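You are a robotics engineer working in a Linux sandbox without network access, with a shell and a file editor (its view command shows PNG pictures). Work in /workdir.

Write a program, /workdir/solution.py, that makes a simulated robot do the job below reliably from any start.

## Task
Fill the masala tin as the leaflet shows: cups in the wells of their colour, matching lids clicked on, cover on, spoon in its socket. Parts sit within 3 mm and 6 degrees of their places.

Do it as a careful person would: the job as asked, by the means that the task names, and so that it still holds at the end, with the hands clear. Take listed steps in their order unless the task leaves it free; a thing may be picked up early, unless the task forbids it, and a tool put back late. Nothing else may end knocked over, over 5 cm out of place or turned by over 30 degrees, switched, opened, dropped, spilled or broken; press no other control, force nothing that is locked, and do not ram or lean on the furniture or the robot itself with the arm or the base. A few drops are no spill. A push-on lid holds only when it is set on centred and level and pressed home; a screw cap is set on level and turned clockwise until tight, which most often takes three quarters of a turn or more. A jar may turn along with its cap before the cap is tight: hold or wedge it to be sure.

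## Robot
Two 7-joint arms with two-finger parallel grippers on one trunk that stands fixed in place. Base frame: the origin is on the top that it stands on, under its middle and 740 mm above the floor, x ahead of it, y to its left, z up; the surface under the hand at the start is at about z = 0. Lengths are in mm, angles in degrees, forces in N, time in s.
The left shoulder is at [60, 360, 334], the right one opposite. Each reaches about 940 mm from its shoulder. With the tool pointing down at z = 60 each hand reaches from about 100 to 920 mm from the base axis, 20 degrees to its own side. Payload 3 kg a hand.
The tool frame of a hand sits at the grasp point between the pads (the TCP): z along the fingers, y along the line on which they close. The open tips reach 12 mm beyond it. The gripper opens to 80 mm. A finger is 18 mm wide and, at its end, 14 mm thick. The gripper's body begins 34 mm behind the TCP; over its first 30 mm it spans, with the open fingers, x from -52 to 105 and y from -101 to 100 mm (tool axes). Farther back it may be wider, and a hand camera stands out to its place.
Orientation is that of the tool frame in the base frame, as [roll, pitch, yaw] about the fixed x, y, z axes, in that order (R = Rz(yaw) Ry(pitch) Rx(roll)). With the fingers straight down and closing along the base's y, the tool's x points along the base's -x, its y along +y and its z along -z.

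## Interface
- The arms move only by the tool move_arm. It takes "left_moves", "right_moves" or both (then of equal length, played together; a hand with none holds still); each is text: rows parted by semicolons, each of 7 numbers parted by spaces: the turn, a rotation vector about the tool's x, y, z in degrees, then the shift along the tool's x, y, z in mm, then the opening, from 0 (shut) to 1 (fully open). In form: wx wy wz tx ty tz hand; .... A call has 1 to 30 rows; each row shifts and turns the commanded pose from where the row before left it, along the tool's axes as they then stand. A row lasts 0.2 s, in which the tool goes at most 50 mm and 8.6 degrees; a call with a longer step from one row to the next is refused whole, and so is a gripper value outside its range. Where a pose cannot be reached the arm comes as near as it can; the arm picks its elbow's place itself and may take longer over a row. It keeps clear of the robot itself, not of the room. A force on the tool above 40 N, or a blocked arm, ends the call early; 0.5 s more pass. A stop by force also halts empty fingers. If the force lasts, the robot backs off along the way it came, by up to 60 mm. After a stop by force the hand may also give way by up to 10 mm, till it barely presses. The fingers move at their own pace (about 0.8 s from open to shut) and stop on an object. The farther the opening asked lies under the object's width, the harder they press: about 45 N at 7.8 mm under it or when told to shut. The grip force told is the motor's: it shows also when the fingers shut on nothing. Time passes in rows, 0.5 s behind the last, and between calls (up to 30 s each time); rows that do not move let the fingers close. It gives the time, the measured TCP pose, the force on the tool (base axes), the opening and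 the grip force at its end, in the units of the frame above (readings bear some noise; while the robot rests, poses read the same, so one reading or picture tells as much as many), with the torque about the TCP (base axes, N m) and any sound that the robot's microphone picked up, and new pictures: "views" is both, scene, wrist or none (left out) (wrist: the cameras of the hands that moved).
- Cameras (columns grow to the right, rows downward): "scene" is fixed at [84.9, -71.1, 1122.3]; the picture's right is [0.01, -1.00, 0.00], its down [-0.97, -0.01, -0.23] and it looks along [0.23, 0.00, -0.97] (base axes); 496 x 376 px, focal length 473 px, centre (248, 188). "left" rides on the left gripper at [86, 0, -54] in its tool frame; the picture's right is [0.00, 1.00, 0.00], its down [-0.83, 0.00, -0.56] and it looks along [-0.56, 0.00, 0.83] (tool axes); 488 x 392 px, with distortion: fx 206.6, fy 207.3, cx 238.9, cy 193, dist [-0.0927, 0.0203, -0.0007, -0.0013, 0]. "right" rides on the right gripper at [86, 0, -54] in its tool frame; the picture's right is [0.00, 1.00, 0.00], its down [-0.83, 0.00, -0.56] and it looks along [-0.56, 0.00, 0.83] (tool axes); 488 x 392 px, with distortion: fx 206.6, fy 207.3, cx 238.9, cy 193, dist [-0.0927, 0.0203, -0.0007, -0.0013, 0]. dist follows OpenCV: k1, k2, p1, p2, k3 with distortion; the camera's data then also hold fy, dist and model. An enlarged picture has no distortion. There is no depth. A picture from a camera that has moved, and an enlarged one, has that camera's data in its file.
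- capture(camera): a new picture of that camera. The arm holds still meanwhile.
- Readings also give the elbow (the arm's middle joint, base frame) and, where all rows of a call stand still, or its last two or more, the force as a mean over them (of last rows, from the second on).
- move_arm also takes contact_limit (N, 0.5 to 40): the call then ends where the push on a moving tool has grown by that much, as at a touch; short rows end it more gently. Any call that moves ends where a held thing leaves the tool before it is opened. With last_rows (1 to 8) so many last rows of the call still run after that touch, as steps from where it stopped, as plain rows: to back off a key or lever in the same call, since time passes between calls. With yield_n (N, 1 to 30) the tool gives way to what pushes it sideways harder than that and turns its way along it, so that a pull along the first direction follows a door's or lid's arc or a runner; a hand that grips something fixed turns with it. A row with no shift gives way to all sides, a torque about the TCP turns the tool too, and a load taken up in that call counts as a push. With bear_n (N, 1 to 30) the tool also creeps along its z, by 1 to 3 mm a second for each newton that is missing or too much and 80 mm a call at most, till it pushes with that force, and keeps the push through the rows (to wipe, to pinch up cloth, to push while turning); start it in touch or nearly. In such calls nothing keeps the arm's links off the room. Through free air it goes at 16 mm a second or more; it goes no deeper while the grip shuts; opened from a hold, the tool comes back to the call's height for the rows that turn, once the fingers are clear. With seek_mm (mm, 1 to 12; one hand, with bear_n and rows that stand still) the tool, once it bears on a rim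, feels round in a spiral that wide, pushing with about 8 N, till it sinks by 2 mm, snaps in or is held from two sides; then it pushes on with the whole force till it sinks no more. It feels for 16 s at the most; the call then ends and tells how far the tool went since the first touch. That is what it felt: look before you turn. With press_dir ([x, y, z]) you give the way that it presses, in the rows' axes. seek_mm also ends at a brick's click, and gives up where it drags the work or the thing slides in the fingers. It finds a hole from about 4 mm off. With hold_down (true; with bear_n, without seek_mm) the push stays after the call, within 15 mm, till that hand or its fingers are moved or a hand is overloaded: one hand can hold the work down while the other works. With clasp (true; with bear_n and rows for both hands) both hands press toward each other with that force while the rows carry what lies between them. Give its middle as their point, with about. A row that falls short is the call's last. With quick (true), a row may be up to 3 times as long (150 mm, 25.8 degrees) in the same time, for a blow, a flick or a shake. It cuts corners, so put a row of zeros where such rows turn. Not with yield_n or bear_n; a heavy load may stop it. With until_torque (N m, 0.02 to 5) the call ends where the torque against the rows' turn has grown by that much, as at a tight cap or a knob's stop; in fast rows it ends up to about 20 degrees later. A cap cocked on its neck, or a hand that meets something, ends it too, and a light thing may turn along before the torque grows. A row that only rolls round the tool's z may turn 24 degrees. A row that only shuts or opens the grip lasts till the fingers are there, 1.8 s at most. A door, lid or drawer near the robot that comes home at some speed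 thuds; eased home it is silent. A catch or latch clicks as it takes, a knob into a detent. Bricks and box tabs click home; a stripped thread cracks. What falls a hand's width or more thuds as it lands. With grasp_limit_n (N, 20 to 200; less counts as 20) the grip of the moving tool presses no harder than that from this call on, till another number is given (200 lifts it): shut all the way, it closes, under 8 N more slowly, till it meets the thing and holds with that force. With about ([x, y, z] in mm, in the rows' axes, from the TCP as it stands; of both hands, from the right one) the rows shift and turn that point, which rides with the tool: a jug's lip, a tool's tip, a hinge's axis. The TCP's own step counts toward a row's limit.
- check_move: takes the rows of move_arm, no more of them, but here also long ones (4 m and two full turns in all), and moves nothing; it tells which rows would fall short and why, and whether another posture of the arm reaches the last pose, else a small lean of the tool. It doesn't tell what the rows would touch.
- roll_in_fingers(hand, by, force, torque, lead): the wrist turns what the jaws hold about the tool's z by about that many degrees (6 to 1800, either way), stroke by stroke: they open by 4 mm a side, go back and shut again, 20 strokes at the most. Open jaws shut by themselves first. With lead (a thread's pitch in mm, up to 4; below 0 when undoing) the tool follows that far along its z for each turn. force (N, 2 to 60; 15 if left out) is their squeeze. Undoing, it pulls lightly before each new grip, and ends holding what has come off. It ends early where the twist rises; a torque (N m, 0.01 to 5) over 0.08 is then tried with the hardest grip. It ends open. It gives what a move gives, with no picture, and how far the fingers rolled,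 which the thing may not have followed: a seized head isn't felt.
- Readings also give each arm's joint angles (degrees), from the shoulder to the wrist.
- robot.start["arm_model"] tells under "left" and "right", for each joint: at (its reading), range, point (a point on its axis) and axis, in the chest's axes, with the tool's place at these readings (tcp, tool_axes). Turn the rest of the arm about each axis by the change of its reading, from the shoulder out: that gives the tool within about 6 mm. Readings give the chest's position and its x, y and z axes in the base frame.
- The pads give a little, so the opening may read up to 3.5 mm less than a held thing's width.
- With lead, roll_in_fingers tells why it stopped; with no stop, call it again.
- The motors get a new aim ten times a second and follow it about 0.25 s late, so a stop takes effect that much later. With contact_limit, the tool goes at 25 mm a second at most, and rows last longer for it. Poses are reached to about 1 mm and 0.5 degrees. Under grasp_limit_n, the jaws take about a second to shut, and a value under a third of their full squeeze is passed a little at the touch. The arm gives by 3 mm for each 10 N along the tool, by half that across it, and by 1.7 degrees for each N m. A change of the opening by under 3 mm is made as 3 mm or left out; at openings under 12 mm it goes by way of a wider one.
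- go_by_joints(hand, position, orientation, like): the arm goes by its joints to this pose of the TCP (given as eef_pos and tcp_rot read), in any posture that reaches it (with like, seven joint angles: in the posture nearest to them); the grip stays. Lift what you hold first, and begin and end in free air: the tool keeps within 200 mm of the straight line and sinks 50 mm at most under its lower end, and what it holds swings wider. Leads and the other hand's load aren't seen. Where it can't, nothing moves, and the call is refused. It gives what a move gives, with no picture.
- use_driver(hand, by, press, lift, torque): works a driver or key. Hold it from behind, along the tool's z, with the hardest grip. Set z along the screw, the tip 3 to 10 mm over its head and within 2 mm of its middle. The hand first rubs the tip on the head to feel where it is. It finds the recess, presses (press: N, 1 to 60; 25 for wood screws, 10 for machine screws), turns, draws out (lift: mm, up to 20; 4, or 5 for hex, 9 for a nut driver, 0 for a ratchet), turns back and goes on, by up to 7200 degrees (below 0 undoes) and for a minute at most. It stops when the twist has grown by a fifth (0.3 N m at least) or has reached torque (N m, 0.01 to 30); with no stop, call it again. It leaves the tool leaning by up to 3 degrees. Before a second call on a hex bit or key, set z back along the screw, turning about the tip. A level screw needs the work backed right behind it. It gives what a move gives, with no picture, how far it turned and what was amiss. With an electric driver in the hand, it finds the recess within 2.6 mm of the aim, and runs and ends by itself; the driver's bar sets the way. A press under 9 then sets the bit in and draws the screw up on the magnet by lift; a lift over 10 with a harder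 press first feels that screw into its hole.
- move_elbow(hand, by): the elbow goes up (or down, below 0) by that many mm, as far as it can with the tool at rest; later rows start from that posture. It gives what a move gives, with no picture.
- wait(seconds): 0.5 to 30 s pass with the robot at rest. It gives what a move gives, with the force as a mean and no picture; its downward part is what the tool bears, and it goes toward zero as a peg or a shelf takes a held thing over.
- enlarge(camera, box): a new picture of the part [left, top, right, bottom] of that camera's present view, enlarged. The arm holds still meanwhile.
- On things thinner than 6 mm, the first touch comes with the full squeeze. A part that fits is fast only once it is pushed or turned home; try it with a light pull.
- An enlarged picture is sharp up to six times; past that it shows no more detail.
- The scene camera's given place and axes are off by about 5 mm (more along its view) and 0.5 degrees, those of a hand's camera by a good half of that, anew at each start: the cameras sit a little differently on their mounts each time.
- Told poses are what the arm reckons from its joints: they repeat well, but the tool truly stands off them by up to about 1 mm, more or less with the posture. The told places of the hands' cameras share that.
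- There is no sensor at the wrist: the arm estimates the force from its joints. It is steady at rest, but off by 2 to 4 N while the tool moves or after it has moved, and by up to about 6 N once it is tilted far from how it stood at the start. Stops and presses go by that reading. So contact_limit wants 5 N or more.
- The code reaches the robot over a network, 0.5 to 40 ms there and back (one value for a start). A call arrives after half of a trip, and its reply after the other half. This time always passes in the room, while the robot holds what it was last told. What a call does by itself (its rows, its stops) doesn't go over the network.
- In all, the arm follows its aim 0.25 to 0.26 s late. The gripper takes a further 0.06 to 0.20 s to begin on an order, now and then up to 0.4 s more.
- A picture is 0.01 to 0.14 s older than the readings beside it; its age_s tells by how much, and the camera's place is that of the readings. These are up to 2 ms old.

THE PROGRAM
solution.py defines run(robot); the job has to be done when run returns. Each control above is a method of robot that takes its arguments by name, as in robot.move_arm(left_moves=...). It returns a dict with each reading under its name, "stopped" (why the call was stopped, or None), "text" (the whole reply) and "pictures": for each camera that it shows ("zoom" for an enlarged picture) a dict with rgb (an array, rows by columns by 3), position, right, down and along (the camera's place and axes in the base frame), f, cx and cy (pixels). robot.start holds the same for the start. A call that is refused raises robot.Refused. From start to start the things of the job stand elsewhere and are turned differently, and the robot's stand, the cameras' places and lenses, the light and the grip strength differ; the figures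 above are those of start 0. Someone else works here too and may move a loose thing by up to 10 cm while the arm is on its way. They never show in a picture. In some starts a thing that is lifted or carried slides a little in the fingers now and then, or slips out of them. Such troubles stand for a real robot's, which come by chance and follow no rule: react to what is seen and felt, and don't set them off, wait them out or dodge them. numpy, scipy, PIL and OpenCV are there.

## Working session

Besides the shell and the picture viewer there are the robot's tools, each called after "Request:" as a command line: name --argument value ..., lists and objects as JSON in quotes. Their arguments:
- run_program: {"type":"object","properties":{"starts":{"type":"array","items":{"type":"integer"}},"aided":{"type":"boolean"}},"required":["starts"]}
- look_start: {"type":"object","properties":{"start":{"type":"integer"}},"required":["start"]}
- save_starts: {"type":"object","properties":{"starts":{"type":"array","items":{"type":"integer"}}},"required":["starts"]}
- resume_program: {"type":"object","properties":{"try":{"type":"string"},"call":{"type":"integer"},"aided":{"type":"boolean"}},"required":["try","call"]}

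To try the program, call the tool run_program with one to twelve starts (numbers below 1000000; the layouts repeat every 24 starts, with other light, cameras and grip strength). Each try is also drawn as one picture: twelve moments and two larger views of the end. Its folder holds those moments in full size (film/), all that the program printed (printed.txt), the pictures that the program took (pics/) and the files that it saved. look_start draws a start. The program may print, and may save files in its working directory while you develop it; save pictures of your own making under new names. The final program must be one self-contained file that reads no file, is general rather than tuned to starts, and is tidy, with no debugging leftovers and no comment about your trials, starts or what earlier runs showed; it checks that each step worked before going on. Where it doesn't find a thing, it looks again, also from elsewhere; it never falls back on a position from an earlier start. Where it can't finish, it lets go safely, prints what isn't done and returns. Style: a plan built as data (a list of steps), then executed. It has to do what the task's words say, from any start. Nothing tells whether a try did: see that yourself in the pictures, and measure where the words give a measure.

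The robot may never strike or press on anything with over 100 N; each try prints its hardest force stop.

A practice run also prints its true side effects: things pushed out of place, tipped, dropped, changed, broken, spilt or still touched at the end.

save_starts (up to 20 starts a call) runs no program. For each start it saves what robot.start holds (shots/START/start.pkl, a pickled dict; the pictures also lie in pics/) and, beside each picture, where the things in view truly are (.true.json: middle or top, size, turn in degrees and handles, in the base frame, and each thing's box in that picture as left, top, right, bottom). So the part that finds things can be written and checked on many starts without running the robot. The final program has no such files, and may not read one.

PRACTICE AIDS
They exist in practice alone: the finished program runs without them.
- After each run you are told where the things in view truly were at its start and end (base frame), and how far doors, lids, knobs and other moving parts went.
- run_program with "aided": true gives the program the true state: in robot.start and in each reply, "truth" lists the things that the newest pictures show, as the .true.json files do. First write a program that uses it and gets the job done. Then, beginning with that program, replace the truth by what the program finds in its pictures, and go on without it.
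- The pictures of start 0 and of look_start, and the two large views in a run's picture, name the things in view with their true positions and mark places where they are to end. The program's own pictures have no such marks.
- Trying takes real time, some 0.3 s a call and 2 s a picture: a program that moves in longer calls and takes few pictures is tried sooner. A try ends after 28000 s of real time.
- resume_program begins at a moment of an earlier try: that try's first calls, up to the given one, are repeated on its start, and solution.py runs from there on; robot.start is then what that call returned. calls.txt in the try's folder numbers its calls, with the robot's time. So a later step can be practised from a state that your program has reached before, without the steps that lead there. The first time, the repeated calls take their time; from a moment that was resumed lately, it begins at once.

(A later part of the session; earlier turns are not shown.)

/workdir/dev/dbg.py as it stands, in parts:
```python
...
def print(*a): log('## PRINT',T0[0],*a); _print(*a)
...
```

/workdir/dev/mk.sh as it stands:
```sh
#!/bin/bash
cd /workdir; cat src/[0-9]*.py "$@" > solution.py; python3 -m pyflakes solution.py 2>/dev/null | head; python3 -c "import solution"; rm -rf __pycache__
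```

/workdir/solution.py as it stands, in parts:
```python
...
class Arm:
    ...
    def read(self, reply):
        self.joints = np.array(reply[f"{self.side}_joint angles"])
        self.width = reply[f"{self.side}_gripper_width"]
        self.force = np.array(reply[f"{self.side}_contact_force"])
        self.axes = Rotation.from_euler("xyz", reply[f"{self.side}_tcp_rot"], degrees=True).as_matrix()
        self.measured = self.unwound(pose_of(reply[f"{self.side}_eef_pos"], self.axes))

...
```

```bash
cd /workdir; cat src/60_eyes.py; dev/mk.sh; cat > dev/unused.py <<'E'
import ast,collections,re
src=open('/workdir/solution.py').read()
t=ast.parse(src)
defs=[]
for n in ast.walk(t):
    if isinstance(n,(ast.FunctionDef,ast.ClassDef)): defs.append(n.name)
for n in t.body:
    if isinstance(n,ast.Assign):
        for x in ast.walk(n):
            if isinstance(x,ast.Name) and isinstance(x.ctx,ast.Store): defs.append(x.id)
    if isinstance(n,(ast.Import,ast.ImportFrom)):
        defs+= [a.asname or a.name for a in n.names]
loads=collections.Counter()
stores=collections.Counter()
for n in ast.walk(t):
    if isinstance(n,ast.Name) and isinstance(n.ctx,ast.Load): loads[n.id]+=1
    if isinstance(n,ast.Attribute):
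        (loads if isinstance(n.ctx,ast.Load) else stores)[n.attr]+=1
print('unused',[d for d in defs if not loads[d] and not d.startswith('__')])
print('attrs stored only',[a for a in stores if not loads[a]])
for f in ast.walk(t):
    if isinstance(f,ast.FunctionDef):
        st={x.id for x in ast.walk(f) if isinstance(x,ast.Name) and isinstance(x.ctx,ast.Store)}|{a.arg for a in f.args.args}
        ld={x.id for x in ast.walk(f) if isinstance(x,ast.Name) and isinstance(x.ctx,ast.Load)}
        u=st-ld-{'_','self'}
        if u: print(f.name,u)
print('long',[(i+1,len(l)) for i,l in enumerate(src.split('\n')) if len(l)>132])
E
python3 dev/unused.py
```

```text
# ------------------------------------------------------------- finding things

# Level edges by which each kind of thing is first picked out on a chart.
MARKS = {
    "tin": np.vstack([circle((RIM_RADIUS + RIM_BORE) / 2, RIM_TOP, spacing=1), circle(WELL_RADIUS, WELL_TOP, spacing=0.5)]),
    "cover": np.vstack([circle(radius, COVER_TOP, spacing=1) for radius in (COVER_WINDOW, COVER_RADIUS - 1)]),
    "cup": circle(CUP_LIP, CUP_HEIGHT, spacing=1),
    "lid": np.vstack([circle(LID_RADIUS, LID_TOP - 2, spacing=1), circle(LID_KNOB, LID_HEIGHT, spacing=1)]),
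}
MARKS["closed tin"] = MARKS["cover"] + (0, 0, TIN_LEDGE, 0, 0, 0)
# The spoon is picked out by its shape: a patch of points round it, and which of them lie on it.
SPOON_PATCH = np.array(list(product(np.arange(HANDLE_END - 13, BOWL_END + 13, CELL), np.arange(-21, 22, CELL))))
SPOON_SHAPE = 1.0 * ((np.abs(SPOON_PATCH[:, 1]) < np.interp(SPOON_PATCH[:, 0], *TAPER, left=0, right=0))
                     | (length((SPOON_PATCH - (BOWL_MIDDLE, 0)) / (BOWL_LENGTH, BOWL_WIDTH)) < 0.5))
PLAIN, SURE, DOUBTFUL, GONE = 0.7, 0.45, 0.35, 0.25      # for a Sight's score
OFF_COLOUR, OTHER_COLOUR = 0.36, 0.6      # for its misfit, on the bare table and among reflections


def look_alikes(kind, place):
    """Other places at which a thing shows many of the same edges: the spoon end for end, the tin a well further on."""
    if kind == "spoon":
        return [place + (*(BOWL_END + HANDLE_END) * unit(place[3]), 0, 180, 0)]
    return [place + (*WELL_RING * unit(place[3] + turn), 0, 0, 0) for turn in range(30, 360, 60) if kind == "tin"]


class Eyes:
    """Takes pictures with the hands' cameras, and keeps the bench up to date from them."""

    def __init__(self, arms, bench):
        self.arms, self.bench = arms, bench

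    def look(self, arm, box=None):
        reply = arm.call("capture", camera=arm.side) if box is None else arm.call("enlarge", camera=arm.side, box=box)
        picture = reply["pictures"][arm.side if box is None else "zoom"]
        pads = [(x, side * (arm.width / 2 + y), z, 6) for side, x, y, z in product((-1, 1), (-5, 5), (6, 13), (7.5, 0, -7))]
        hand = np.vstack([hand_spheres(arm.width), pads])
        hand[:, :3] = hand[:, :3] @ arm.axes.T + arm.measured[:3]
        spheres = [POST_FOOT, POST_POLE, hand]
        for each in self.arms:
            links, grip = each.chain.spheres(each.joints[None], each.width)
            spheres += [links[0]] if each is arm else [links[0], grip[0]]
        spheres = np.vstack(spheres)
        view = View(picture, arm, spheres[length(spheres[:, :3] - picture["position"]) > spheres[:, 3] + 15])
        for each in self.arms:
            if each.held:
                each.held.place = each.hold.place(each.measured)
        if box is None:
            view.balance(self.bench.tubes(), None)
        return view

    def look_closely(self, arm, point, zoom=2.2):
        """A picture, and an enlarged one about this point."""
        wide = self.look(arm)
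        half = wide.size / (2 * zoom)
        middle = np.clip(wide.project(point), half, wide.size - half)
        close = self.look(arm, [int(edge) for edge in np.r_[middle - half, middle + half]])
        close.tone -= wide.cast
        return [wide, close]

    def shape(self, thing):
        return "closed tin" if thing.kind == "tin" and self.bench.things["cover"].home else thing.kind

    def sight(self, views, thing, place=None, shape=None):
        place = thing.place if place is None else place
        bench = self.bench.with_tin(place) if thing.kind == "tin" else self.bench
        return Sight(views, shape or self.shape(thing), place, bench.tubes(bench.things[thing.name]), bench.leaflet)

    def find_leaflet(self, views):
        """It hides a strip of the table as wide as itself."""
        bare, half = Chart(views).bareness(), LEAFLET_WIDTH / 2
        points = np.array(list(product(np.arange(-half - 29, half + 30, CELL), np.arange(-59, 30, CELL))))
        hidden = (np.abs(points[:, 0]) < half) & (points[:, 1] < 0)
        weights = np.where(hidden, -0.5 / hidden.sum(), 0.5 / (~hidden).sum())
        found = peaks(lambda heading: correlate(bare, points @ [unit(heading), unit(heading + 90)], weights),
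                      np.arange(60, 120, 1.5), 0.5, 1)
        if not found:
            raise Trouble("the leaflet wasn't seen")
        self.bench.leaflet = Leaflet(found[0][:2], found[0][3], half + 8)

    def candidates(self, views, thing, most):
        """Sights of what may be a thing of this kind on the table, away from the known things."""
        chart, spoon = Chart(views, self.bench.tubes(thing), self.bench.leaflet), thing.kind == "spoon"
        if spoon:
            warmth = chart.warmth(HANDLE_RADIUS)
            places = peaks(lambda heading: likeness(warmth, SPOON_PATCH @ [unit(heading), unit(heading + 90)], SPOON_SHAPE),
                           range(0, 360, 8), 0.6, most)
        else:
            places = peaks(lambda heading: chart.scores(MARKS[self.shape(thing)], heading),
                           (0 if thing.place is None else thing.place[3],), 0.25, most)
        for place in places:
            sight = self.sight(views, thing, raised(place, HANDLE_RADIUS * spoon))
            turn = {"spoon": 8, "tin": 30}.get(thing.kind, 0)
            sight = self.sight(views, thing, sight.search((7, 7, 0, turn, 0)).place).refine((5, 5, 0, turn, 0))
            if sight.share > 0.55 and sight.score > (DOUBTFUL if spoon else SURE) and self.is_free(thing, sight.place):
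                yield sight

    def is_free(self, thing, place):
        """No thing that is known takes up this place."""
        x, y, _, radius, _ = np.array(Thing(thing.kind, place=place).columns()).T
        return not any(np.any(np.hypot(x - there[0], y - there[1]) < radius + there[3] - 12)
                       for other in self.bench.trusted(thing) for there in other.columns() if there[4] > place[2] + 8)

    def find(self, views, kinds=("cover", "tin", "cup", "lid", "spoon")):
        """Give each lost thing that these views show its place."""
        for kind in kinds:
            lost = [thing for thing in self.bench.lost() if thing.kind == kind]
            if not lost:
                continue
            sights = list(self.candidates(views, lost[0], len(lost) + 9))
            misfits = np.array([[sight.misfit(thing) for sight in sights] for thing in lost])
            for i, j in zip(*linear_sum_assignment(np.minimum(misfits, 0.6) - [sight.score for sight in sights])):
                if misfits[i, j] < OFF_COLOUR:
                    self.bench.put(lost[i], sights[j].place)

    def guesses(self, views, thing):
        """Where a fallen thing may be: where its level edges show at some height; for a cup on its side, its colour."""
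        hiding, top = (self.bench.tubes(thing), self.bench.leaflet), KINDS[thing.kind].top
        chart = Chart(views, *hiding)
        upright = [raised(place, z + top) for z in range(0, 64, 9) for place in
                   peaks(lambda heading: chart.scores(MARKS[thing.kind] + (0, 0, z, 0, 0, 0), heading), (0,), 0.12, 12)]
        lying = [np.r_[place[:2] + top / 2 * unit(heading), z, 85 * unit(heading + 90)]
                 for z in (CUP_RADIUS, CUP_RADIUS + 12) if thing.kind == "cup"
                 for place in peaks(lambda heading: chart.tint(z + 10, PAINTS[thing.spice][0]), (0,), 0.2, 4)
                 for heading in range(0, 360, 30)]
        for places, most in ((upright, 6), (lying, 5)):
            slants = [Slant(views, thing.kind, place, *hiding) for place in places if self.is_likely(thing, place)]
            chosen = []
            for slant in sorted(slants, key=lambda slant: slant.misfit(thing) - slant.match(slant.place, 6)):
                if len(chosen) < most and all(length((slant.place - other)[:3]) > 14 for other in chosen):
                    chosen.append(slant.place)
                    yield slant

    def is_likely(self, thing, top):
        """A fallen thing with its top here would be near where it fell, and wouldn't be just another one."""
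        others = [raised(other.place, KINDS[other.kind].top) for other in self.bench.trusted(thing) if other.kind == thing.kind]
        return length((top - thing.place)[:2]) < 260 and all(length((top - other)[:3] * (1, 1, 0.6)) > 14 for other in others)

    def is_possible(self, thing, place):
        """At this place a round thing would be sunk neither in the table nor in another thing."""
        kind, axis = KINDS[thing.kind], thing_axes(place)[:, 2]
        lowest = place[2] + min(0, kind.top * axis[2]) - kind.columns[0][2] * length(axis[:2])
        waist = place[:3] + kind.waist * axis
        return lowest > -7 and not any(bore <= length(waist[:2] - (x, y)) < radius - 5 and waist[2] < top - 3
                                       for x, y, bore, radius, _, top in self.bench.tubes(thing))

    def find_fallen(self, views, thing):
        """Look for a round thing that may lie askew or on others; tells whether it was found."""
        fits = []
        for guess in self.guesses(views, thing):
            fit = guess.settled(views, (9, 9, 8, 25, 25), (4, 4, 4, 10, 10))
            if length(fit.place[3:]) < 15:
                level = Slant(views, thing.kind, fit.place * (1, 1, 1, 0, 0), *guess.hiding)
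                level = level.settled(views, (4, 4, 6, 0, 0), (3, 3, 3, 0, 0))
                fit = level if level.score > fit.score - 0.04 else fit
            else:
                fit = max(fit, fit.settled(views, (6, 6, 6, 18, 18), (4, 4, 4, 10, 10)), key=lambda fit: fit.score)
            fits += [fit, fit.reversed(views)] if thing.spice and fit.score > DOUBTFUL else [fit]
        fits = [fit for fit in fits if fit.share > 0.5 and fit.score > SURE and fit.misfit(thing) < OTHER_COLOUR
                and self.is_likely(thing, fit.place) and self.is_possible(thing, fit.resting)]
        if fits:        # of two that fit alike, the nearer and more upright one
            self.bench.put(thing, max(fits, key=lambda fit: fit.score - fit.misfit(thing) / 4
                                      - (fit.resting[4] + length((fit.place - thing.place)[:2])) / 3000).resting)
        return bool(fits)

    def calibrate(self, views):
        """Seen from several sides the tin has to stand in one place, which tells how the cameras are mounted."""
        tin = self.bench.tin
        sights = {view: self.sight([view], tin).search((9, 9, 9, 4, 0)).refine((10, 10, 10, 5, 0)) for view in views}
        good = [view for view in views if sights[view].score > DOUBTFUL]
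        while len(good) >= 3:
            # The unknowns are each camera's shift, which is drawn toward zero, and the tin's x and y.
            rates = np.vstack([np.hstack([-view.axes.T * (view.arm is arm) for arm in self.arms] + [np.eye(3, 2)]) for view in good])
            seen = np.hstack([sights[view].place[:3] for view in good])
            solution = np.linalg.lstsq(np.vstack([rates, 0.1 * np.eye(6, 8)]), np.r_[seen, np.zeros(6)], rcond=None)[0]
            errors = length((rates @ solution - seen).reshape(-1, 3))
            if errors.max() < 2.5:
                for arm, shift in zip(self.arms, solution[:6].reshape(2, 3)):
                    arm.mount = arm.mount + shift
                self.bench.put(tin, np.r_[solution[6:], 0, np.median([sights[view].place[3] for view in good]), 0])
                return
            del good[errors.argmax()]
        tin.lost = True
        raise Trouble("the tin isn't where it was")

    def find_socket(self, views):
        """The wells repeat every sixth of a turn; the socket tells which way the tin faces."""
        tin = self.bench.tin
        self.bench.put(tin, max(turned(tin.place, tin.place[3] + np.arange(0, 360, 60)),
                                key=lambda place: self.sight(views, tin, place, "socket").search((3, 3, 0, 0, 0)).score))

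    def read_wells(self, views):
        """Tell each spice's well by the colour of its label."""
        tin, label = self.bench.tin.place, np.vstack([ring(radius, WELL_FLOOR, 12) for radius in (8, 14)])
        tones = [np.median(np.vstack([view.tones(tin[:3] + (label + (*well, 0)) @ thing_axes(tin).T) for view in views]), 0)
                 for well in WELLS]
        gaps = [[tone_gap(tone, paints[0]) for tone in tones] for paints in PAINTS.values()]
        self.bench.wells = dict(zip(PAINTS, WELLS[linear_sum_assignment(gaps)[1]]))

    def confirm(self, views, thing, span=8):
        """Look for a thing about where it should be, and note its exact place; tells whether it is there."""
        turn = {"spoon": 8, "tin": 4}.get(thing.kind, 0)
        sight = self.sight(views, thing).search((span, span, 0, turn, 0)).refine((5, 5, 0, turn, 0))
        thing.lost = sight.score < (DOUBTFUL if turn else SURE) or sight.misfit(thing) > OTHER_COLOUR
        for place in look_alikes(thing.kind, sight.place) if sight.score < PLAIN else ():
            thing.lost |= self.sight(views, thing, place).search((span, span, 0, turn, 0)).score > sight.score
        if not thing.lost:
            self.bench.put(thing, sight.place)
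        return not thing.lost

    def review(self, views, target):
        """Make sure of a thing that is to be taken, and of the loose things in plain view round it."""
        self.confirm(views, target)
        eye = views[0].eye
        for thing in self.bench.known(target):
            sight, away = self.sight(views, thing), length(thing.place[:2] - eye[:2])
            if thing.home or away > 350:
                continue
            if thing.kind in ("tin", "cover"):
                thing.lost |= sight.share > 0.3 and sight.search((8, 8, 0, 0, 0)).score < GONE
            elif length((thing.place - target.place)[:2]) < 170 and away < 1.2 * eye[2] and sight.share > 0.85:
                self.confirm(views, thing)
        if self.bench.lost():
            raise Trouble(f"not where it was: {', '.join(thing.name for thing in self.bench.lost())}")

    def in_hand(self, views, arm):
        """See how the thing sits in the fingers: as it was taken, unless it has clearly slid down. Tells if it is face down."""
        thing = arm.held
        depth = any(view.arm is not arm for view in views)          # with both cameras on it, its height shows too
        sight = max((Sight(views, thing.kind, thing.place, flipped=flipped).search((3, 3 + depth, 4 * depth, 0, 0))
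                     .refine((2.5, 2.5, 2.5 if depth else 0.7, 0, 0.7)) for flipped in {False, thing.kind == "spoon"}),
                    key=lambda sight: sight.score - 0.04 * sight.flipped)
        if depth or thing.kind != "spoon":
            slid = Sight(views, thing.kind, raised(thing.place, -9), flipped=sight.flipped).search((8, 8, 13, 0, 14))
            slid = Sight(views, thing.kind, slid.place, flipped=sight.flipped).refine((3, 3, 3, 0, 4))
            sight = slid if slid.score > sight.score + 0.1 else sight
        if sight.score < GONE:
            raise Trouble(f"the {thing.name} sits badly in the fingers")
        thing.place = sight.place
        arm.hold = arm.hold.between(thing.place, arm.measured)
        return sight.flipped


unused ['run']
attrs stored only []
long [(767, 134), (1124, 134), (1164, 150), (1563, 133), (1794, 133)]
```

Request:
run_program --starts '[120,121,122,123,124,125,126,127,128,129,130,131]' --aided false

```text
start 120: the program ran to its end; ended at 734 s after 541 calls; force stops 0; side effects: none; picture: runs/035_start120/film.png
truly, at the start (base frame, mm): masala tin base middle [347.0, -115.0, 18.0], turned -89.0 degrees; masala cup middle [124.0, -11.0, 21.0], turned -156.0 degrees; turmeric cup middle [408.0, 79.0, 21.0], turned -172.0 degrees; chilli cup middle [540.0, 103.0, 21.0], turned 28.0 degrees; fennel cup middle [258.0, 175.0, 21.0], turned 157.0 degrees; mustard cup middle [437.0, 284.0, 21.0], turned 46.0 degrees; cumin cup middle [298.0, 72.0, 21.0], turned 27.0 degrees; coriander cup middle [538.0, 218.0, 21.0], turned 107.0 degrees; masala tin cover middle [427.0, -440.0, 43.0], turned 14.0 degrees; spice spoon middle [512.0, -132.0, 6.0], turned -171.0 degrees; masala lid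 middle [174.0, -455.0, 12.0], turned -9.0 degrees; turmeric lid middle [193.0, 72.0, 12.0], turned 36.0 degrees; chilli lid middle [388.0, 195.0, 12.0], turned -50.0 degrees; fennel lid middle [102.0, -239.0, 12.0], turned -69.0 degrees; mustard lid middle [41.0, 118.0, 12.0], turned 159.0 degrees; cumin lid middle [125.0, -144.0, 12.0], turned -35.0 degrees
truly, at the end (base frame, mm): masala tin base middle [347.0, -115.0, 18.0], turned -89.0 degrees; masala cup middle [347.0, -101.0, 25.0], turned -145.0 degrees; turmeric cup middle [414.0, -99.0, 25.0], turned 114.0 degrees; chilli cup middle [382.0, -160.0, 25.0], turned 58.0 degrees; fennel cup middle [314.0, -161.0, 25.0], turned 129.0 degrees; mustard cup middle [278.0, -103.0, 25.0], turned 107.0 degrees; cumin cup middle [312.0, -41.0, 25.0], turned 74.0 degrees; coriander cup middle [379.0, -41.0, 25.0], turned 62.0 degrees; masala tin cover middle [348.0, -100.0, 59.0], turned 15.0 degrees; spice spoon middle [349.0, -232.0, 57.0], turned -89.0 degrees; masala lid middle [347.0, -101.0, 52.0], turned -23.0 degrees; turmeric lid middle [414.0, -99.0, 52.0], turned 37.0 degrees; chilli lid middle [382.0, -160.0, 52.0], turned -48.0 degrees; fennel lid middle [314.0, -161.0, 52.0], turned -67.0 degrees; mustard lid middle [278.0, -103.0, 52.0], turned 146.0 degrees; cumin lid middle [312.0, -41.0, 52.0], turned -34.0 degrees
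mustard lid onto its cup: the mustard lid isn't where it was
The masala tin is filled and closed.

start 121: the program ran to its end; ended at 875 s after 629 calls; force stops 1, the hardest at 54 N; side effects: none; picture: runs/035_start121/film.png
truly, at the start (base frame, mm): masala tin base middle [304.0, 63.0, 18.0], turned -90.0 degrees; masala cup middle [48.0, 190.0, 21.0], turned 140.0 degrees; turmeric cup middle [241.0, 424.0, 21.0], turned 65.0 degrees; chilli cup middle [233.0, 539.0, 21.0], turned -100.0 degrees; fennel cup middle [263.0, 249.0, 21.0], turned -133.0 degrees; mustard cup middle [509.0, 172.0, 21.0], turned 92.0 degrees; cumin cup middle [500.0, 257.0, 21.0], turned -143.0 degrees; coriander cup middle [409.0, 357.0, 21.0], turned -103.0 degrees; masala tin cover middle [404.0, -199.0, 43.0], turned -92.0 degrees; spice spoon middle [491.0, 57.0, 6.0], turned -161.0 degrees; masala lid middle [99.0, -145.0, 12.0], turned -23.0 degrees; turmeric lid middle [314.0, 334.0, 12.0], turned -114.0 degrees; chilli lid middle [104.0, 37.0, 12.0], turned -43.0 degrees; fennel lid middle [21.0, -194.0, 12.0], turned -4.0 degrees; mustard lid middle [342.0, 529.0, 12.0], turned -58.0 degrees; cumin lid middle [237.0, -292.0, 12.0], turned 38.0 degrees
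truly, at the end (base frame, mm): masala tin base middle [305.0, 63.0, 18.0], turned -90.0 degrees; masala cup middle [305.0, 76.0, 25.0], turned -175.0 degrees; turmeric cup middle [374.0, 77.0, 25.0], turned 20.0 degrees; chilli cup middle [339.0, 19.0, 25.0], turned -116.0 degrees; fennel cup middle [271.0, 18.0, 25.0], turned 166.0 degrees; mustard cup middle [236.0, 79.0, 25.0], turned 135.0 degrees; cumin cup middle [271.0, 137.0, 25.0], turned -113.0 degrees; coriander cup middle [339.0, 136.0, 25.0], turned -162.0 degrees; masala tin cover middle [304.0, 79.0, 59.0], turned -92.0 degrees; spice spoon middle [305.0, -55.0, 57.0], turned -91.0 degrees; masala lid middle [305.0, 76.0, 52.0], turned -23.0 degrees; turmeric lid middle [374.0, 77.0, 52.0], turned -114.0 degrees; chilli lid middle [339.0, 19.0, 52.0], turned -163.0 degrees; fennel lid middle [271.0, 18.0, 52.0], turned -34.0 degrees; mustard lid middle [236.0, 79.0, 52.0], turned -44.0 degrees; cumin lid middle [271.0, 137.0, 52.0], turned 53.0 degrees
chilli cup into its well: not where it was: chilli cup
cumin lid onto its cup: no room to take the cumin lid that way
The masala tin is filled and closed.

start 122: the program ran to its end; ended at 783 s after 546 calls; force stops 0; side effects: none; picture: runs/035_start122/film.png
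truly, at the start (base frame, mm): masala tin base middle [306.0, -226.0, 18.0], turned -83.0 degrees; masala cup middle [405.0, 168.0, 21.0], turned -110.0 degrees; turmeric cup middle [365.0, 5.0, 21.0], turned 81.0 degrees; chilli cup middle [364.0, 253.0, 21.0], turned -16.0 degrees; fennel cup middle [510.0, -64.0, 21.0], turned -177.0 degrees; cumin cup middle [454.0, 27.0, 21.0], turned -38.0 degrees; coriander cup middle [540.0, 87.0, 21.0], turned -60.0 degrees; masala tin cover middle [427.0, -556.0, 43.0], turned 177.0 degrees; spice spoon middle [512.0, -195.0, 6.0], turned -153.0 degrees; masala lid middle [493.0, -330.0, 12.0], turned 115.0 degrees; chilli lid middle [225.0, -29.0, 12.0], turned 51.0 degrees; fennel lid middle [80.0, -500.0, 12.0], turned -87.0 degrees; mustard lid middle [224.0, 282.0, 12.0], turned -139.0 degrees; cumin lid middle [232.0, -555.0, 12.0], turned 8.0 degrees; coriander lid middle [211.0, 78.0, 12.0], turned -124.0 degrees; leaflet middle [708.0, -150.0, 133.0], turned -89.0 degrees
truly, at the end (base frame, mm): masala tin base middle [306.0, -226.0, 18.0], turned -83.0 degrees; masala cup middle [305.0, -213.0, 25.0], turned -104.0 degrees; turmeric cup middle [372.0, -203.0, 25.0], turned 26.0 degrees; chilli cup middle [346.0, -266.0, 25.0], turned -9.0 degrees; fennel cup middle [277.0, -275.0, 25.0], turned 174.0 degrees; mustard cup middle [237.0, -220.0, 25.0], turned 141.0 degrees; cumin cup middle [264.0, -158.0, 25.0], turned 13.0 degrees; coriander cup middle [331.0, -149.0, 25.0], turned -83.0 degrees; masala tin cover middle [305.0, -213.0, 59.0], turned -146.0 degrees; spice spoon middle [320.0, -343.0, 57.0], turned -86.0 degrees; masala lid middle [305.0, -213.0, 52.0], turned 122.0 degrees; turmeric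 lid middle [372.0, -203.0, 52.0], turned -125.0 degrees; chilli lid middle [346.0, -266.0, 52.0], turned 58.0 degrees; fennel lid middle [277.0, -275.0, 52.0], turned -35.0 degrees; mustard lid middle [237.0, -220.0, 52.0], turned -119.0 degrees; cumin lid middle [264.0, -158.0, 52.0], turned 0.0 degrees
turmeric cup into its well: not where it was: turmeric cup, chilli lid
The masala tin is filled and closed.

start 123: the program ran to its end; ended at 813 s after 584 calls; force stops 1, the hardest at 51 N; side effects: none; picture: runs/035_start123/film.png
truly, at the start (base frame, mm): masala tin base middle [350.0, 95.0, 18.0], turned -90.0 degrees; masala cup middle [623.0, 402.0, 21.0], turned -160.0 degrees; turmeric cup middle [436.0, 506.0, 21.0], turned -39.0 degrees; chilli cup middle [293.0, 424.0, 21.0], turned -97.0 degrees; fennel cup middle [298.0, 350.0, 21.0], turned -95.0 degrees; mustard cup middle [198.0, 453.0, 21.0], turned 89.0 degrees; cumin cup middle [509.0, 301.0, 21.0], turned 45.0 degrees; coriander cup middle [539.0, 406.0, 21.0], turned -65.0 degrees; masala tin cover middle [475.0, -179.0, 43.0], turned 5.0 degrees; spice spoon middle [510.0, 118.0, 6.0], turned -156.0 degrees; masala lid middle [119.0, 106.0, 12.0], turned 167.0 degrees; turmeric lid middle [398.0, 334.0, 12.0], turned -29.0 degrees; chilli lid middle [169.0, 255.0, 12.0], turned -132.0 degrees; fennel lid middle [197.0, -236.0, 12.0], turned 151.0 degrees; mustard lid middle [351.0, 496.0, 12.0], turned 83.0 degrees; cumin lid middle [221.0, -134.0, 12.0], turned 65.0 degrees
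truly, at the end (base frame, mm): masala tin base middle [350.0, 96.0, 18.0], turned -90.0 degrees; masala cup middle [350.0, 111.0, 25.0], turned -160.0 degrees; turmeric cup middle [419.0, 110.0, 25.0], turned 5.0 degrees; chilli cup middle [385.0, 49.0, 25.0], turned -51.0 degrees; fennel cup middle [317.0, 51.0, 25.0], turned -81.0 degrees; mustard cup middle [282.0, 110.0, 25.0], turned 150.0 degrees; cumin cup middle [317.0, 170.0, 25.0], turned 45.0 degrees; coriander cup middle [384.0, 170.0, 25.0], turned -124.0 degrees; masala tin cover middle [351.0, 111.0, 59.0], turned 5.0 degrees; spice spoon middle [351.0, -22.0, 57.0], turned -90.0 degrees; masala lid middle [350.0, 111.0, 52.0], turned 166.0 degrees; turmeric lid middle [419.0, 110.0, 52.0], turned -29.0 degrees; chilli lid middle [385.0, 49.0, 52.0], turned -102.0 degrees; fennel lid middle [317.0, 51.0, 52.0], turned 151.0 degrees; mustard lid middle [282.0, 110.0, 52.0], turned 68.0 degrees; cumin lid middle [317.0, 170.0, 52.0], turned 66.0 degrees
chilli cup into its well: the chilli cup isn't where it was
chilli lid onto its cup: no clear way for the right arm
chilli lid onto its cup: no clear way for the right arm
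chilli lid onto its cup: no clear way for the right arm
The masala tin is filled and closed.

start 124: the program ran to its end; ended at 830 s after 566 calls; force stops 0; side effects: none; picture: runs/035_start124/film.png
truly, at the start (base frame, mm): masala tin base middle [350.0, -204.0, 18.0], turned -90.0 degrees; masala cup middle [437.0, 122.0, 21.0], turned 1.0 degrees; turmeric cup middle [498.0, 42.0, 21.0], turned 102.0 degrees; chilli cup middle [605.0, 217.0, 21.0], turned -16.0 degrees; fennel cup middle [127.0, -2.0, 21.0], turned 116.0 degrees; mustard cup middle [259.0, 7.0, 21.0], turned -3.0 degrees; cumin cup middle [400.0, 25.0, 21.0], turned 146.0 degrees; coriander cup middle [225.0, 149.0, 21.0], turned 11.0 degrees; masala tin cover middle [443.0, -527.0, 43.0], turned 89.0 degrees; spice spoon middle [517.0, -196.0, 6.0], turned -166.0 degrees; masala lid middle [202.0, -443.0, 12.0], turned -77.0 degrees; turmeric lid middle [485.0, 227.0, 12.0], turned 40.0 degrees; chilli lid middle [328.0, 263.0, 12.0], turned 86.0 degrees; fennel lid middle [202.0, -595.0, 12.0], turned -35.0 degrees; mustard lid middle [525.0, -63.0, 12.0], turned -160.0 degrees; cumin lid middle [127.0, -228.0, 12.0], turned -38.0 degrees
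truly, at the end (base frame, mm): masala tin base middle [350.0, -205.0, 18.0], turned -90.0 degrees; masala cup middle [351.0, -191.0, 25.0], turned 1.0 degrees; turmeric cup middle [420.0, -190.0, 25.0], turned 40.0 degrees; chilli cup middle [384.0, -250.0, 25.0], turned -1.0 degrees; fennel cup middle [316.0, -249.0, 25.0], turned 55.0 degrees; mustard cup middle [281.0, -190.0, 25.0], turned -78.0 degrees; cumin cup middle [315.0, -131.0, 25.0], turned -169.0 degrees; coriander cup middle [384.0, -132.0, 25.0], turned -36.0 degrees; masala tin cover middle [352.0, -190.0, 59.0], turned 89.0 degrees; spice spoon middle [350.0, -321.0, 57.0], turned -89.0 degrees; masala lid middle [351.0, -191.0, 52.0], turned 14.0 degrees; turmeric lid middle [420.0, -190.0, 52.0], turned 39.0 degrees; chilli lid middle [384.0, -250.0, 52.0], turned 86.0 degrees; fennel lid middle [316.0, -249.0, 52.0], turned 70.0 degrees; mustard lid middle [281.0, -190.0, 52.0], turned -160.0 degrees; cumin lid middle [315.0, -131.0, 52.0], turned -68.0 degrees
turmeric cup into its well: the turmeric cup slipped
turmeric cup into its well: not where it was: turmeric cup
cumin lid onto its cup: no clear way for the left arm
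cumin lid onto its cup: no clear way for the left arm
cumin lid onto its cup: no clear way for the left arm
cumin lid onto its cup: no clear way for the left arm
The masala tin is filled and closed.

start 125: the program ran to its end; ended at 1205 s after 727 calls; force stops 0; side effects: none; picture: runs/035_start125/film.png
truly, at the start (base frame, mm): masala tin base middle [344.0, 97.0, 18.0], turned -90.0 degrees; masala cup middle [554.0, 447.0, 21.0], turned -94.0 degrees; turmeric cup middle [118.0, 121.0, 21.0], turned 73.0 degrees; chilli cup middle [287.0, 281.0, 21.0], turned -175.0 degrees; fennel cup middle [458.0, 480.0, 21.0], turned 112.0 degrees; mustard cup middle [463.0, 560.0, 21.0], turned 17.0 degrees; cumin cup middle [509.0, 344.0, 21.0], turned 95.0 degrees; coriander cup middle [176.0, 425.0, 21.0], turned -49.0 degrees; masala tin cover middle [429.0, -240.0, 43.0], turned -161.0 degrees; spice spoon middle [506.0, 68.0, 6.0], turned -172.0 degrees; turmeric lid middle [315.0, 434.0, 12.0], turned 158.0 degrees; chilli lid middle [72.0, 206.0, 12.0], turned -140.0 degrees; mustard lid middle [290.0, 541.0, 12.0], turned -163.0 degrees; cumin lid middle [92.0, 11.0, 12.0], turned -23.0 degrees; coriander lid middle [377.0, 303.0, 12.0], turned 146.0 degrees; leaflet middle [711.0, 128.0, 133.0], turned -89.0 degrees
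truly, at the end (base frame, mm): masala tin base middle [344.0, 98.0, 18.0], turned -90.0 degrees; masala cup middle [344.0, 111.0, 25.0], turned -94.0 degrees; turmeric cup middle [413.0, 112.0, 25.0], turned 133.0 degrees; chilli cup middle [378.0, 53.0, 25.0], turned -175.0 degrees; fennel cup middle [309.0, 53.0, 25.0], turned 37.0 degrees; mustard cup middle [276.0, 112.0, 25.0], turned 61.0 degrees; cumin cup middle [309.0, 173.0, 25.0], turned -80.0 degrees; coriander cup middle [378.0, 171.0, 25.0], turned -121.0 degrees; masala tin cover middle [344.0, 113.0, 59.0], turned -165.0 degrees; spice spoon middle [344.0, -19.0, 57.0], turned -89.0 degrees; masala lid middle [344.0, 111.0, 52.0], turned 74.0 degrees; turmeric lid middle [413.0, 112.0, 52.0], turned 173.0 degrees; chilli lid middle [378.0, 53.0, 52.0], turned -139.0 degrees; fennel lid middle [309.0, 53.0, 52.0], turned -124.0 degrees; mustard lid middle [276.0, 112.0, 52.0], turned -148.0 degrees; cumin lid middle [309.0, 173.0, 52.0], turned -34.0 degrees
coriander cup into its well: the coriander cup slipped
cumin cup into its well: the cumin cup slipped
cumin cup into its well: not where it was: cumin cup
The masala tin is filled and closed.

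start 126: the program ran to its end; ended at 756 s after 548 calls; force stops 1, the hardest at 43 N; side effects: none; picture: runs/035_start126/film.png
truly, at the start (base frame, mm): masala tin base middle [363.0, -78.0, 18.0], turned -87.0 degrees; masala cup middle [160.0, 102.0, 21.0], turned 137.0 degrees; turmeric cup middle [413.0, 309.0, 21.0], turned 88.0 degrees; chilli cup middle [481.0, 156.0, 21.0], turned 11.0 degrees; fennel cup middle [173.0, -63.0, 21.0], turned 33.0 degrees; mustard cup middle [600.0, 175.0, 21.0], turned -115.0 degrees; cumin cup middle [396.0, 125.0, 21.0], turned -8.0 degrees; coriander cup middle [374.0, 234.0, 21.0], turned -85.0 degrees; masala tin cover middle [443.0, -353.0, 43.0], turned -96.0 degrees; spice spoon middle [540.0, -138.0, 6.0], turned 180.0 degrees; masala lid middle [200.0, -284.0, 12.0], turned -37.0 degrees; turmeric lid middle [344.0, 387.0, 12.0], turned 9.0 degrees; chilli lid middle [168.0, 244.0, 12.0], turned -89.0 degrees; fennel lid middle [205.0, -407.0, 12.0], turned -51.0 degrees; mustard lid middle [541.0, 52.0, 12.0], turned 91.0 degrees; cumin lid middle [148.0, -151.0, 12.0], turned 91.0 degrees
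truly, at the end (base frame, mm): masala tin base middle [363.0, -78.0, 18.0], turned -87.0 degrees; masala cup middle [363.0, -65.0, 25.0], turned 122.0 degrees; turmeric cup middle [431.0, -60.0, 25.0], turned 166.0 degrees; chilli cup middle [401.0, -121.0, 25.0], turned 29.0 degrees; fennel cup middle [332.0, -125.0, 25.0], turned 36.0 degrees; mustard cup middle [294.0, -66.0, 25.0], turned -52.0 degrees; cumin cup middle [326.0, -7.0, 25.0], turned 25.0 degrees; coriander cup middle [393.0, -3.0, 25.0], turned -112.0 degrees; masala tin cover middle [364.0, -64.0, 59.0], turned -93.0 degrees; spice spoon middle [369.0, -195.0, 57.0], turned -87.0 degrees; masala lid middle [363.0, -65.0, 52.0], turned -31.0 degrees; turmeric lid middle [431.0, -60.0, 52.0], turned 11.0 degrees; chilli lid middle [401.0, -121.0, 52.0], turned -100.0 degrees; fennel lid middle [332.0, -125.0, 52.0], turned -64.0 degrees; mustard lid middle [294.0, -66.0, 52.0], turned 94.0 degrees; cumin lid middle [326.0, -7.0, 52.0], turned 93.0 degrees
masala cup into its well: not where it was: masala cup
The masala tin is filled and closed.

start 127: the program ran to its end; ended at 674 s after 503 calls; force stops 0; side effects: none; picture: runs/035_start127/film.png
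truly, at the start (base frame, mm): masala tin base middle [250.0, -93.0, 18.0], turned -176.0 degrees; masala cup middle [377.0, 81.0, 21.0], turned -110.0 degrees; turmeric cup middle [516.0, 132.0, 21.0], turned -78.0 degrees; chilli cup middle [123.0, 210.0, 21.0], turned 134.0 degrees; fennel cup middle [228.0, 314.0, 21.0], turned -160.0 degrees; mustard cup middle [455.0, 271.0, 21.0], turned -145.0 degrees; cumin cup middle [547.0, 31.0, 21.0], turned -18.0 degrees; coriander cup middle [364.0, 360.0, 21.0], turned -97.0 degrees; masala tin cover middle [442.0, -370.0, 43.0], turned -167.0 degrees; spice spoon middle [530.0, -85.0, 6.0], turned -159.0 degrees; masala lid middle [257.0, -289.0, 12.0], turned -106.0 degrees; turmeric lid middle [420.0, 172.0, 12.0], turned 46.0 degrees; chilli lid middle [189.0, 115.0, 12.0], turned -60.0 degrees; fennel lid middle [205.0, -501.0, 12.0], turned 61.0 degrees; mustard lid middle [436.0, -44.0, 12.0], turned -112.0 degrees; cumin lid middle [450.0, -166.0, 12.0], turned 30.0 degrees
truly, at the end (base frame, mm): masala tin base middle [250.0, -93.0, 18.0], turned -176.0 degrees; masala cup middle [265.0, -92.0, 25.0], turned -108.0 degrees; turmeric cup middle [268.0, -161.0, 25.0], turned -74.0 degrees; chilli cup middle [207.0, -130.0, 25.0], turned 94.0 degrees; fennel cup middle [202.0, -61.0, 25.0], turned -141.0 degrees; mustard cup middle [260.0, -23.0, 25.0], turned -173.0 degrees; cumin cup middle [322.0, -54.0, 25.0], turned -74.0 degrees; coriander cup middle [326.0, -122.0, 25.0], turned -48.0 degrees; masala tin cover middle [265.0, -90.0, 59.0], turned -163.0 degrees; spice spoon middle [133.0, -101.0, 57.0], turned -177.0 degrees; masala lid middle [265.0, -92.0, 52.0], turned -102.0 degrees; turmeric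 lid middle [268.0, -161.0, 52.0], turned 51.0 degrees; chilli lid middle [207.0, -130.0, 52.0], turned -42.0 degrees; fennel lid middle [202.0, -61.0, 52.0], turned 35.0 degrees; mustard lid middle [260.0, -23.0, 52.0], turned -110.0 degrees; cumin lid middle [322.0, -54.0, 52.0], turned 34.0 degrees
The masala tin is filled and closed.

start 128: the program ran to its end; ended at 719 s after 517 calls; force stops 0; side effects: none; picture: runs/035_start128/film.png
truly, at the start (base frame, mm): masala tin base middle [350.0, -205.0, 18.0], turned -90.0 degrees; masala cup middle [364.0, 117.0, 21.0], turned 0.0 degrees; chilli cup middle [542.0, 140.0, 21.0], turned 61.0 degrees; fennel cup middle [565.0, -74.0, 21.0], turned 135.0 degrees; mustard cup middle [403.0, 285.0, 21.0], turned 32.0 degrees; cumin cup middle [267.0, -5.0, 21.0], turned 130.0 degrees; coriander cup middle [445.0, 162.0, 21.0], turned -176.0 degrees; masala tin cover middle [462.0, -564.0, 43.0], turned 69.0 degrees; spice spoon middle [549.0, -248.0, 6.0], turned 175.0 degrees; masala lid middle [123.0, -187.0, 12.0], turned -120.0 degrees; turmeric lid middle [198.0, 197.0, 12.0], turned 106.0 degrees; chilli lid middle [117.0, -89.0, 12.0], turned 19.0 degrees; fennel lid middle [257.0, -410.0, 12.0], turned 9.0 degrees; mustard lid middle [409.0, -9.0, 12.0], turned -157.0 degrees; cumin lid middle [235.0, -552.0, 12.0], turned 104.0 degrees; coriander lid middle [531.0, 49.0, 12.0], turned -40.0 degrees
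truly, at the end (base frame, mm): masala tin base middle [350.0, -205.0, 18.0], turned -90.0 degrees; masala cup middle [350.0, -191.0, 25.0], turned 0.0 degrees; turmeric cup middle [418.0, -190.0, 25.0], turned 8.0 degrees; chilli cup middle [385.0, -251.0, 25.0], turned 90.0 degrees; fennel cup middle [316.0, -251.0, 25.0], turned 134.0 degrees; mustard cup middle [282.0, -191.0, 25.0], turned 93.0 degrees; cumin cup middle [315.0, -130.0, 25.0], turned 159.0 degrees; coriander cup middle [384.0, -130.0, 25.0], turned 155.0 degrees; masala tin cover middle [350.0, -190.0, 59.0], turned 64.0 degrees; spice spoon middle [350.0, -321.0, 57.0], turned -89.0 degrees; masala lid middle [350.0, -191.0, 52.0], turned -105.0 degrees; turmeric lid middle [418.0, -190.0, 52.0], turned 106.0 degrees; chilli lid middle [385.0, -251.0, 52.0], turned 19.0 degrees; fennel lid middle [316.0, -251.0, 52.0], turned 23.0 degrees; mustard lid middle [282.0, -191.0, 52.0], turned -157.0 degrees; cumin lid middle [315.0, -130.0, 52.0], turned 103.0 degrees
mustard cup into its well: the mustard cup slipped
The masala tin is filled and closed.

start 129: the program ran to its end; ended at 732 s after 518 calls; force stops 0; side effects: none; picture: runs/035_start129/film.png
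truly, at the start (base frame, mm): masala tin base middle [355.0, -235.0, 18.0], turned -90.0 degrees; masala cup middle [518.0, 1.0, 21.0], turned -86.0 degrees; turmeric cup middle [165.0, -161.0, 21.0], turned -84.0 degrees; chilli cup middle [439.0, 146.0, 21.0], turned 135.0 degrees; fennel cup middle [409.0, -28.0, 21.0], turned -62.0 degrees; mustard cup middle [105.0, 216.0, 21.0], turned -101.0 degrees; cumin cup middle [603.0, 149.0, 21.0], turned 177.0 degrees; coriander cup middle [299.0, 246.0, 21.0], turned -87.0 degrees; masala tin cover middle [478.0, -559.0, 43.0], turned 169.0 degrees; spice spoon middle [510.0, -247.0, 6.0], turned -163.0 degrees; turmeric lid middle [482.0, 235.0, 12.0], turned -117.0 degrees; chilli lid middle [260.0, 119.0, 12.0], turned 136.0 degrees; fennel lid middle [229.0, -421.0, 12.0], turned -73.0 degrees; mustard lid middle [286.0, -16.0, 12.0], turned -31.0 degrees; cumin lid middle [87.0, -171.0, 12.0], turned -113.0 degrees; coriander lid middle [115.0, -50.0, 12.0], turned 120.0 degrees
truly, at the end (base frame, mm): masala tin base middle [355.0, -235.0, 18.0], turned -90.0 degrees; masala cup middle [355.0, -222.0, 25.0], turned -86.0 degrees; turmeric cup middle [423.0, -220.0, 25.0], turned -111.0 degrees; chilli cup middle [389.0, -281.0, 25.0], turned 165.0 degrees; fennel cup middle [321.0, -281.0, 25.0], turned -78.0 degrees; mustard cup middle [286.0, -222.0, 25.0], turned -14.0 degrees; cumin cup middle [321.0, -162.0, 25.0], turned -168.0 degrees; coriander cup middle [389.0, -160.0, 25.0], turned -148.0 degrees; masala tin cover middle [356.0, -222.0, 59.0], turned 169.0 degrees; spice spoon middle [356.0, -352.0, 57.0], turned -89.0 degrees; masala lid middle [355.0, -222.0, 52.0], turned 171.0 degrees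; turmeric lid middle [423.0, -220.0, 52.0], turned -117.0 degrees; chilli lid middle [389.0, -281.0, 52.0], turned 137.0 degrees; fennel lid middle [321.0, -281.0, 52.0], turned -57.0 degrees; mustard lid middle [286.0, -222.0, 52.0], turned -30.0 degrees; cumin lid middle [321.0, -162.0, 52.0], turned -97.0 degrees
The masala tin is filled and closed.

start 130: the program ran to its end; ended at 761 s after 551 calls; force stops 1, the hardest at 40 N; side effects: none; picture: runs/035_start130/film.png
truly, at the start (base frame, mm): masala tin base middle [367.0, -202.0, 18.0], turned -91.0 degrees; masala cup middle [459.0, 0.0, 21.0], turned 149.0 degrees; turmeric cup middle [174.0, -149.0, 21.0], turned -90.0 degrees; chilli cup middle [301.0, -12.0, 21.0], turned 154.0 degrees; fennel cup middle [135.0, 81.0, 21.0], turned 10.0 degrees; mustard cup middle [450.0, 109.0, 21.0], turned -158.0 degrees; cumin cup middle [338.0, 78.0, 21.0], turned -62.0 degrees; coriander cup middle [249.0, 130.0, 21.0], turned 19.0 degrees; masala tin cover middle [465.0, -556.0, 43.0], turned -94.0 degrees; spice spoon middle [526.0, -131.0, 6.0], turned -145.0 degrees; masala lid middle [152.0, -534.0, 12.0], turned 94.0 degrees; turmeric lid middle [437.0, 230.0, 12.0], turned -114.0 degrees; chilli lid middle [122.0, -248.0, 12.0], turned 173.0 degrees; fennel lid middle [219.0, -637.0, 12.0], turned -51.0 degrees; mustard lid middle [225.0, 218.0, 12.0], turned 159.0 degrees; cumin lid middle [417.0, -387.0, 12.0], turned 4.0 degrees
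truly, at the end (base frame, mm): masala tin base middle [367.0, -202.0, 18.0], turned -91.0 degrees; masala cup middle [368.0, -187.0, 25.0], turned 146.0 degrees; turmeric cup middle [437.0, -190.0, 25.0], turned -137.0 degrees; chilli cup middle [399.0, -249.0, 25.0], turned -176.0 degrees; fennel cup middle [332.0, -247.0, 25.0], turned 9.0 degrees; mustard cup middle [299.0, -187.0, 25.0], turned -83.0 degrees; cumin cup middle [334.0, -127.0, 25.0], turned -18.0 degrees; coriander cup middle [402.0, -129.0, 25.0], turned -28.0 degrees; masala tin cover middle [369.0, -189.0, 59.0], turned -95.0 degrees; spice spoon middle [364.0, -320.0, 57.0], turned -92.0 degrees; masala lid middle [368.0, -187.0, 52.0], turned 49.0 degrees; turmeric lid middle [437.0, -190.0, 52.0], turned -115.0 degrees; chilli lid middle [399.0, -249.0, 52.0], turned 157.0 degrees; fennel lid middle [332.0, -247.0, 52.0], turned -52.0 degrees; mustard lid middle [299.0, -187.0, 52.0], turned 158.0 degrees; cumin lid middle [334.0, -127.0, 52.0], turned 3.0 degrees
The masala tin is filled and closed.

start 131: the program ran to its end; ended at 766 s after 544 calls; force stops 1, the hardest at 53 N; side effects: none; picture: runs/035_start131/film.png
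truly, at the start (base frame, mm): masala tin base middle [350.0, 96.0, 18.0], turned -90.0 degrees; masala cup middle [278.0, 292.0, 21.0], turned 15.0 degrees; turmeric cup middle [177.0, -3.0, 21.0], turned 161.0 degrees; chilli cup middle [148.0, 566.0, 21.0], turned -31.0 degrees; fennel cup middle [359.0, 365.0, 21.0], turned 57.0 degrees; mustard cup middle [501.0, 361.0, 21.0], turned 157.0 degrees; cumin cup middle [443.0, 449.0, 21.0], turned 60.0 degrees; coriander cup middle [394.0, 270.0, 21.0], turned -168.0 degrees; masala tin cover middle [492.0, -282.0, 43.0], turned 76.0 degrees; spice spoon middle [506.0, 133.0, 6.0], turned -164.0 degrees; masala lid middle [555.0, -1.0, 12.0], turned 134.0 degrees; turmeric lid middle [541.0, 471.0, 12.0], turned -113.0 degrees; chilli lid middle [419.0, 576.0, 12.0], turned -79.0 degrees; fennel lid middle [270.0, -177.0, 12.0], turned -172.0 degrees; mustard lid middle [568.0, 276.0, 12.0], turned -72.0 degrees; cumin lid middle [142.0, -101.0, 12.0], turned 67.0 degrees
truly, at the end (base frame, mm): masala tin base middle [350.0, 95.0, 18.0], turned -90.0 degrees; masala cup middle [351.0, 111.0, 25.0], turned 15.0 degrees; turmeric cup middle [418.0, 109.0, 25.0], turned -124.0 degrees; chilli cup middle [384.0, 51.0, 25.0], turned -76.0 degrees; fennel cup middle [316.0, 51.0, 25.0], turned 11.0 degrees; mustard cup middle [281.0, 110.0, 25.0], turned -158.0 degrees; cumin cup middle [315.0, 170.0, 25.0], turned 90.0 degrees; coriander cup middle [384.0, 170.0, 25.0], turned 147.0 degrees; masala tin cover middle [351.0, 111.0, 59.0], turned 76.0 degrees; spice spoon middle [350.0, -22.0, 57.0], turned -90.0 degrees; masala lid middle [351.0, 111.0, 52.0], turned 135.0 degrees; turmeric lid middle [418.0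, 109.0, 52.0], turned -111.0 degrees; chilli lid middle [384.0, 51.0, 52.0], turned -78.0 degrees; fennel lid middle [316.0, 51.0, 52.0], turned -172.0 degrees; mustard lid middle [281.0, 110.0, 52.0], turned -72.0 degrees; cumin lid middle [315.0, 170.0, 52.0], turned 86.0 degrees
coriander lid onto its cup: the coriander lid slipped
cumin lid onto its cup: the cumin lid slipped
The masala tin is filled and closed.
```

```bash
cd /workdir; ls runs/035_start121; for s in 121 123 126 130 131; do echo == $s; grep -n -i -E "stop|force" runs/035_start$s/calls.txt | grep -v -i "contact" | head -5 | cut -c1-260; done; head -c 600 runs/035_start121/calls.txt
```

```text
calls.txt
film
film.png
pics
printed.txt
solution.py
== 121
== 123
== 126
== 130
== 131
1 0.8 s move_arm
2 2.1 s move_arm
3 4.5 s go_by_joints
4 6.6 s go_by_joints
5 6.6 s capture
6 8.1 s go_by_joints
7 8.1 s capture
8 10.0 s go_by_joints
9 10.0 s capture
10 11.7 s go_by_joints
11 14.1 s go_by_joints
12 14.1 s capture
13 15.6 s go_by_joints
14 15.6 s capture
15 17.5 s go_by_joints
16 17.5 s capture
17 24.4 s go_by_joints
18 27.3 s go_by_joints
19 27.3 s capture
20 33.9 s go_by_joints
21 33.9 s capture
22 36.2 s go_by_joints
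23 36.2 s capture
24 39.0 s go_by_joints
25 39.1 s capture
26 42.0 s go_by_joints
27 44.2 s go_by_joints
28 45.9 s go_by_joints
29 45.9 s capture
30 48.8 s go
```

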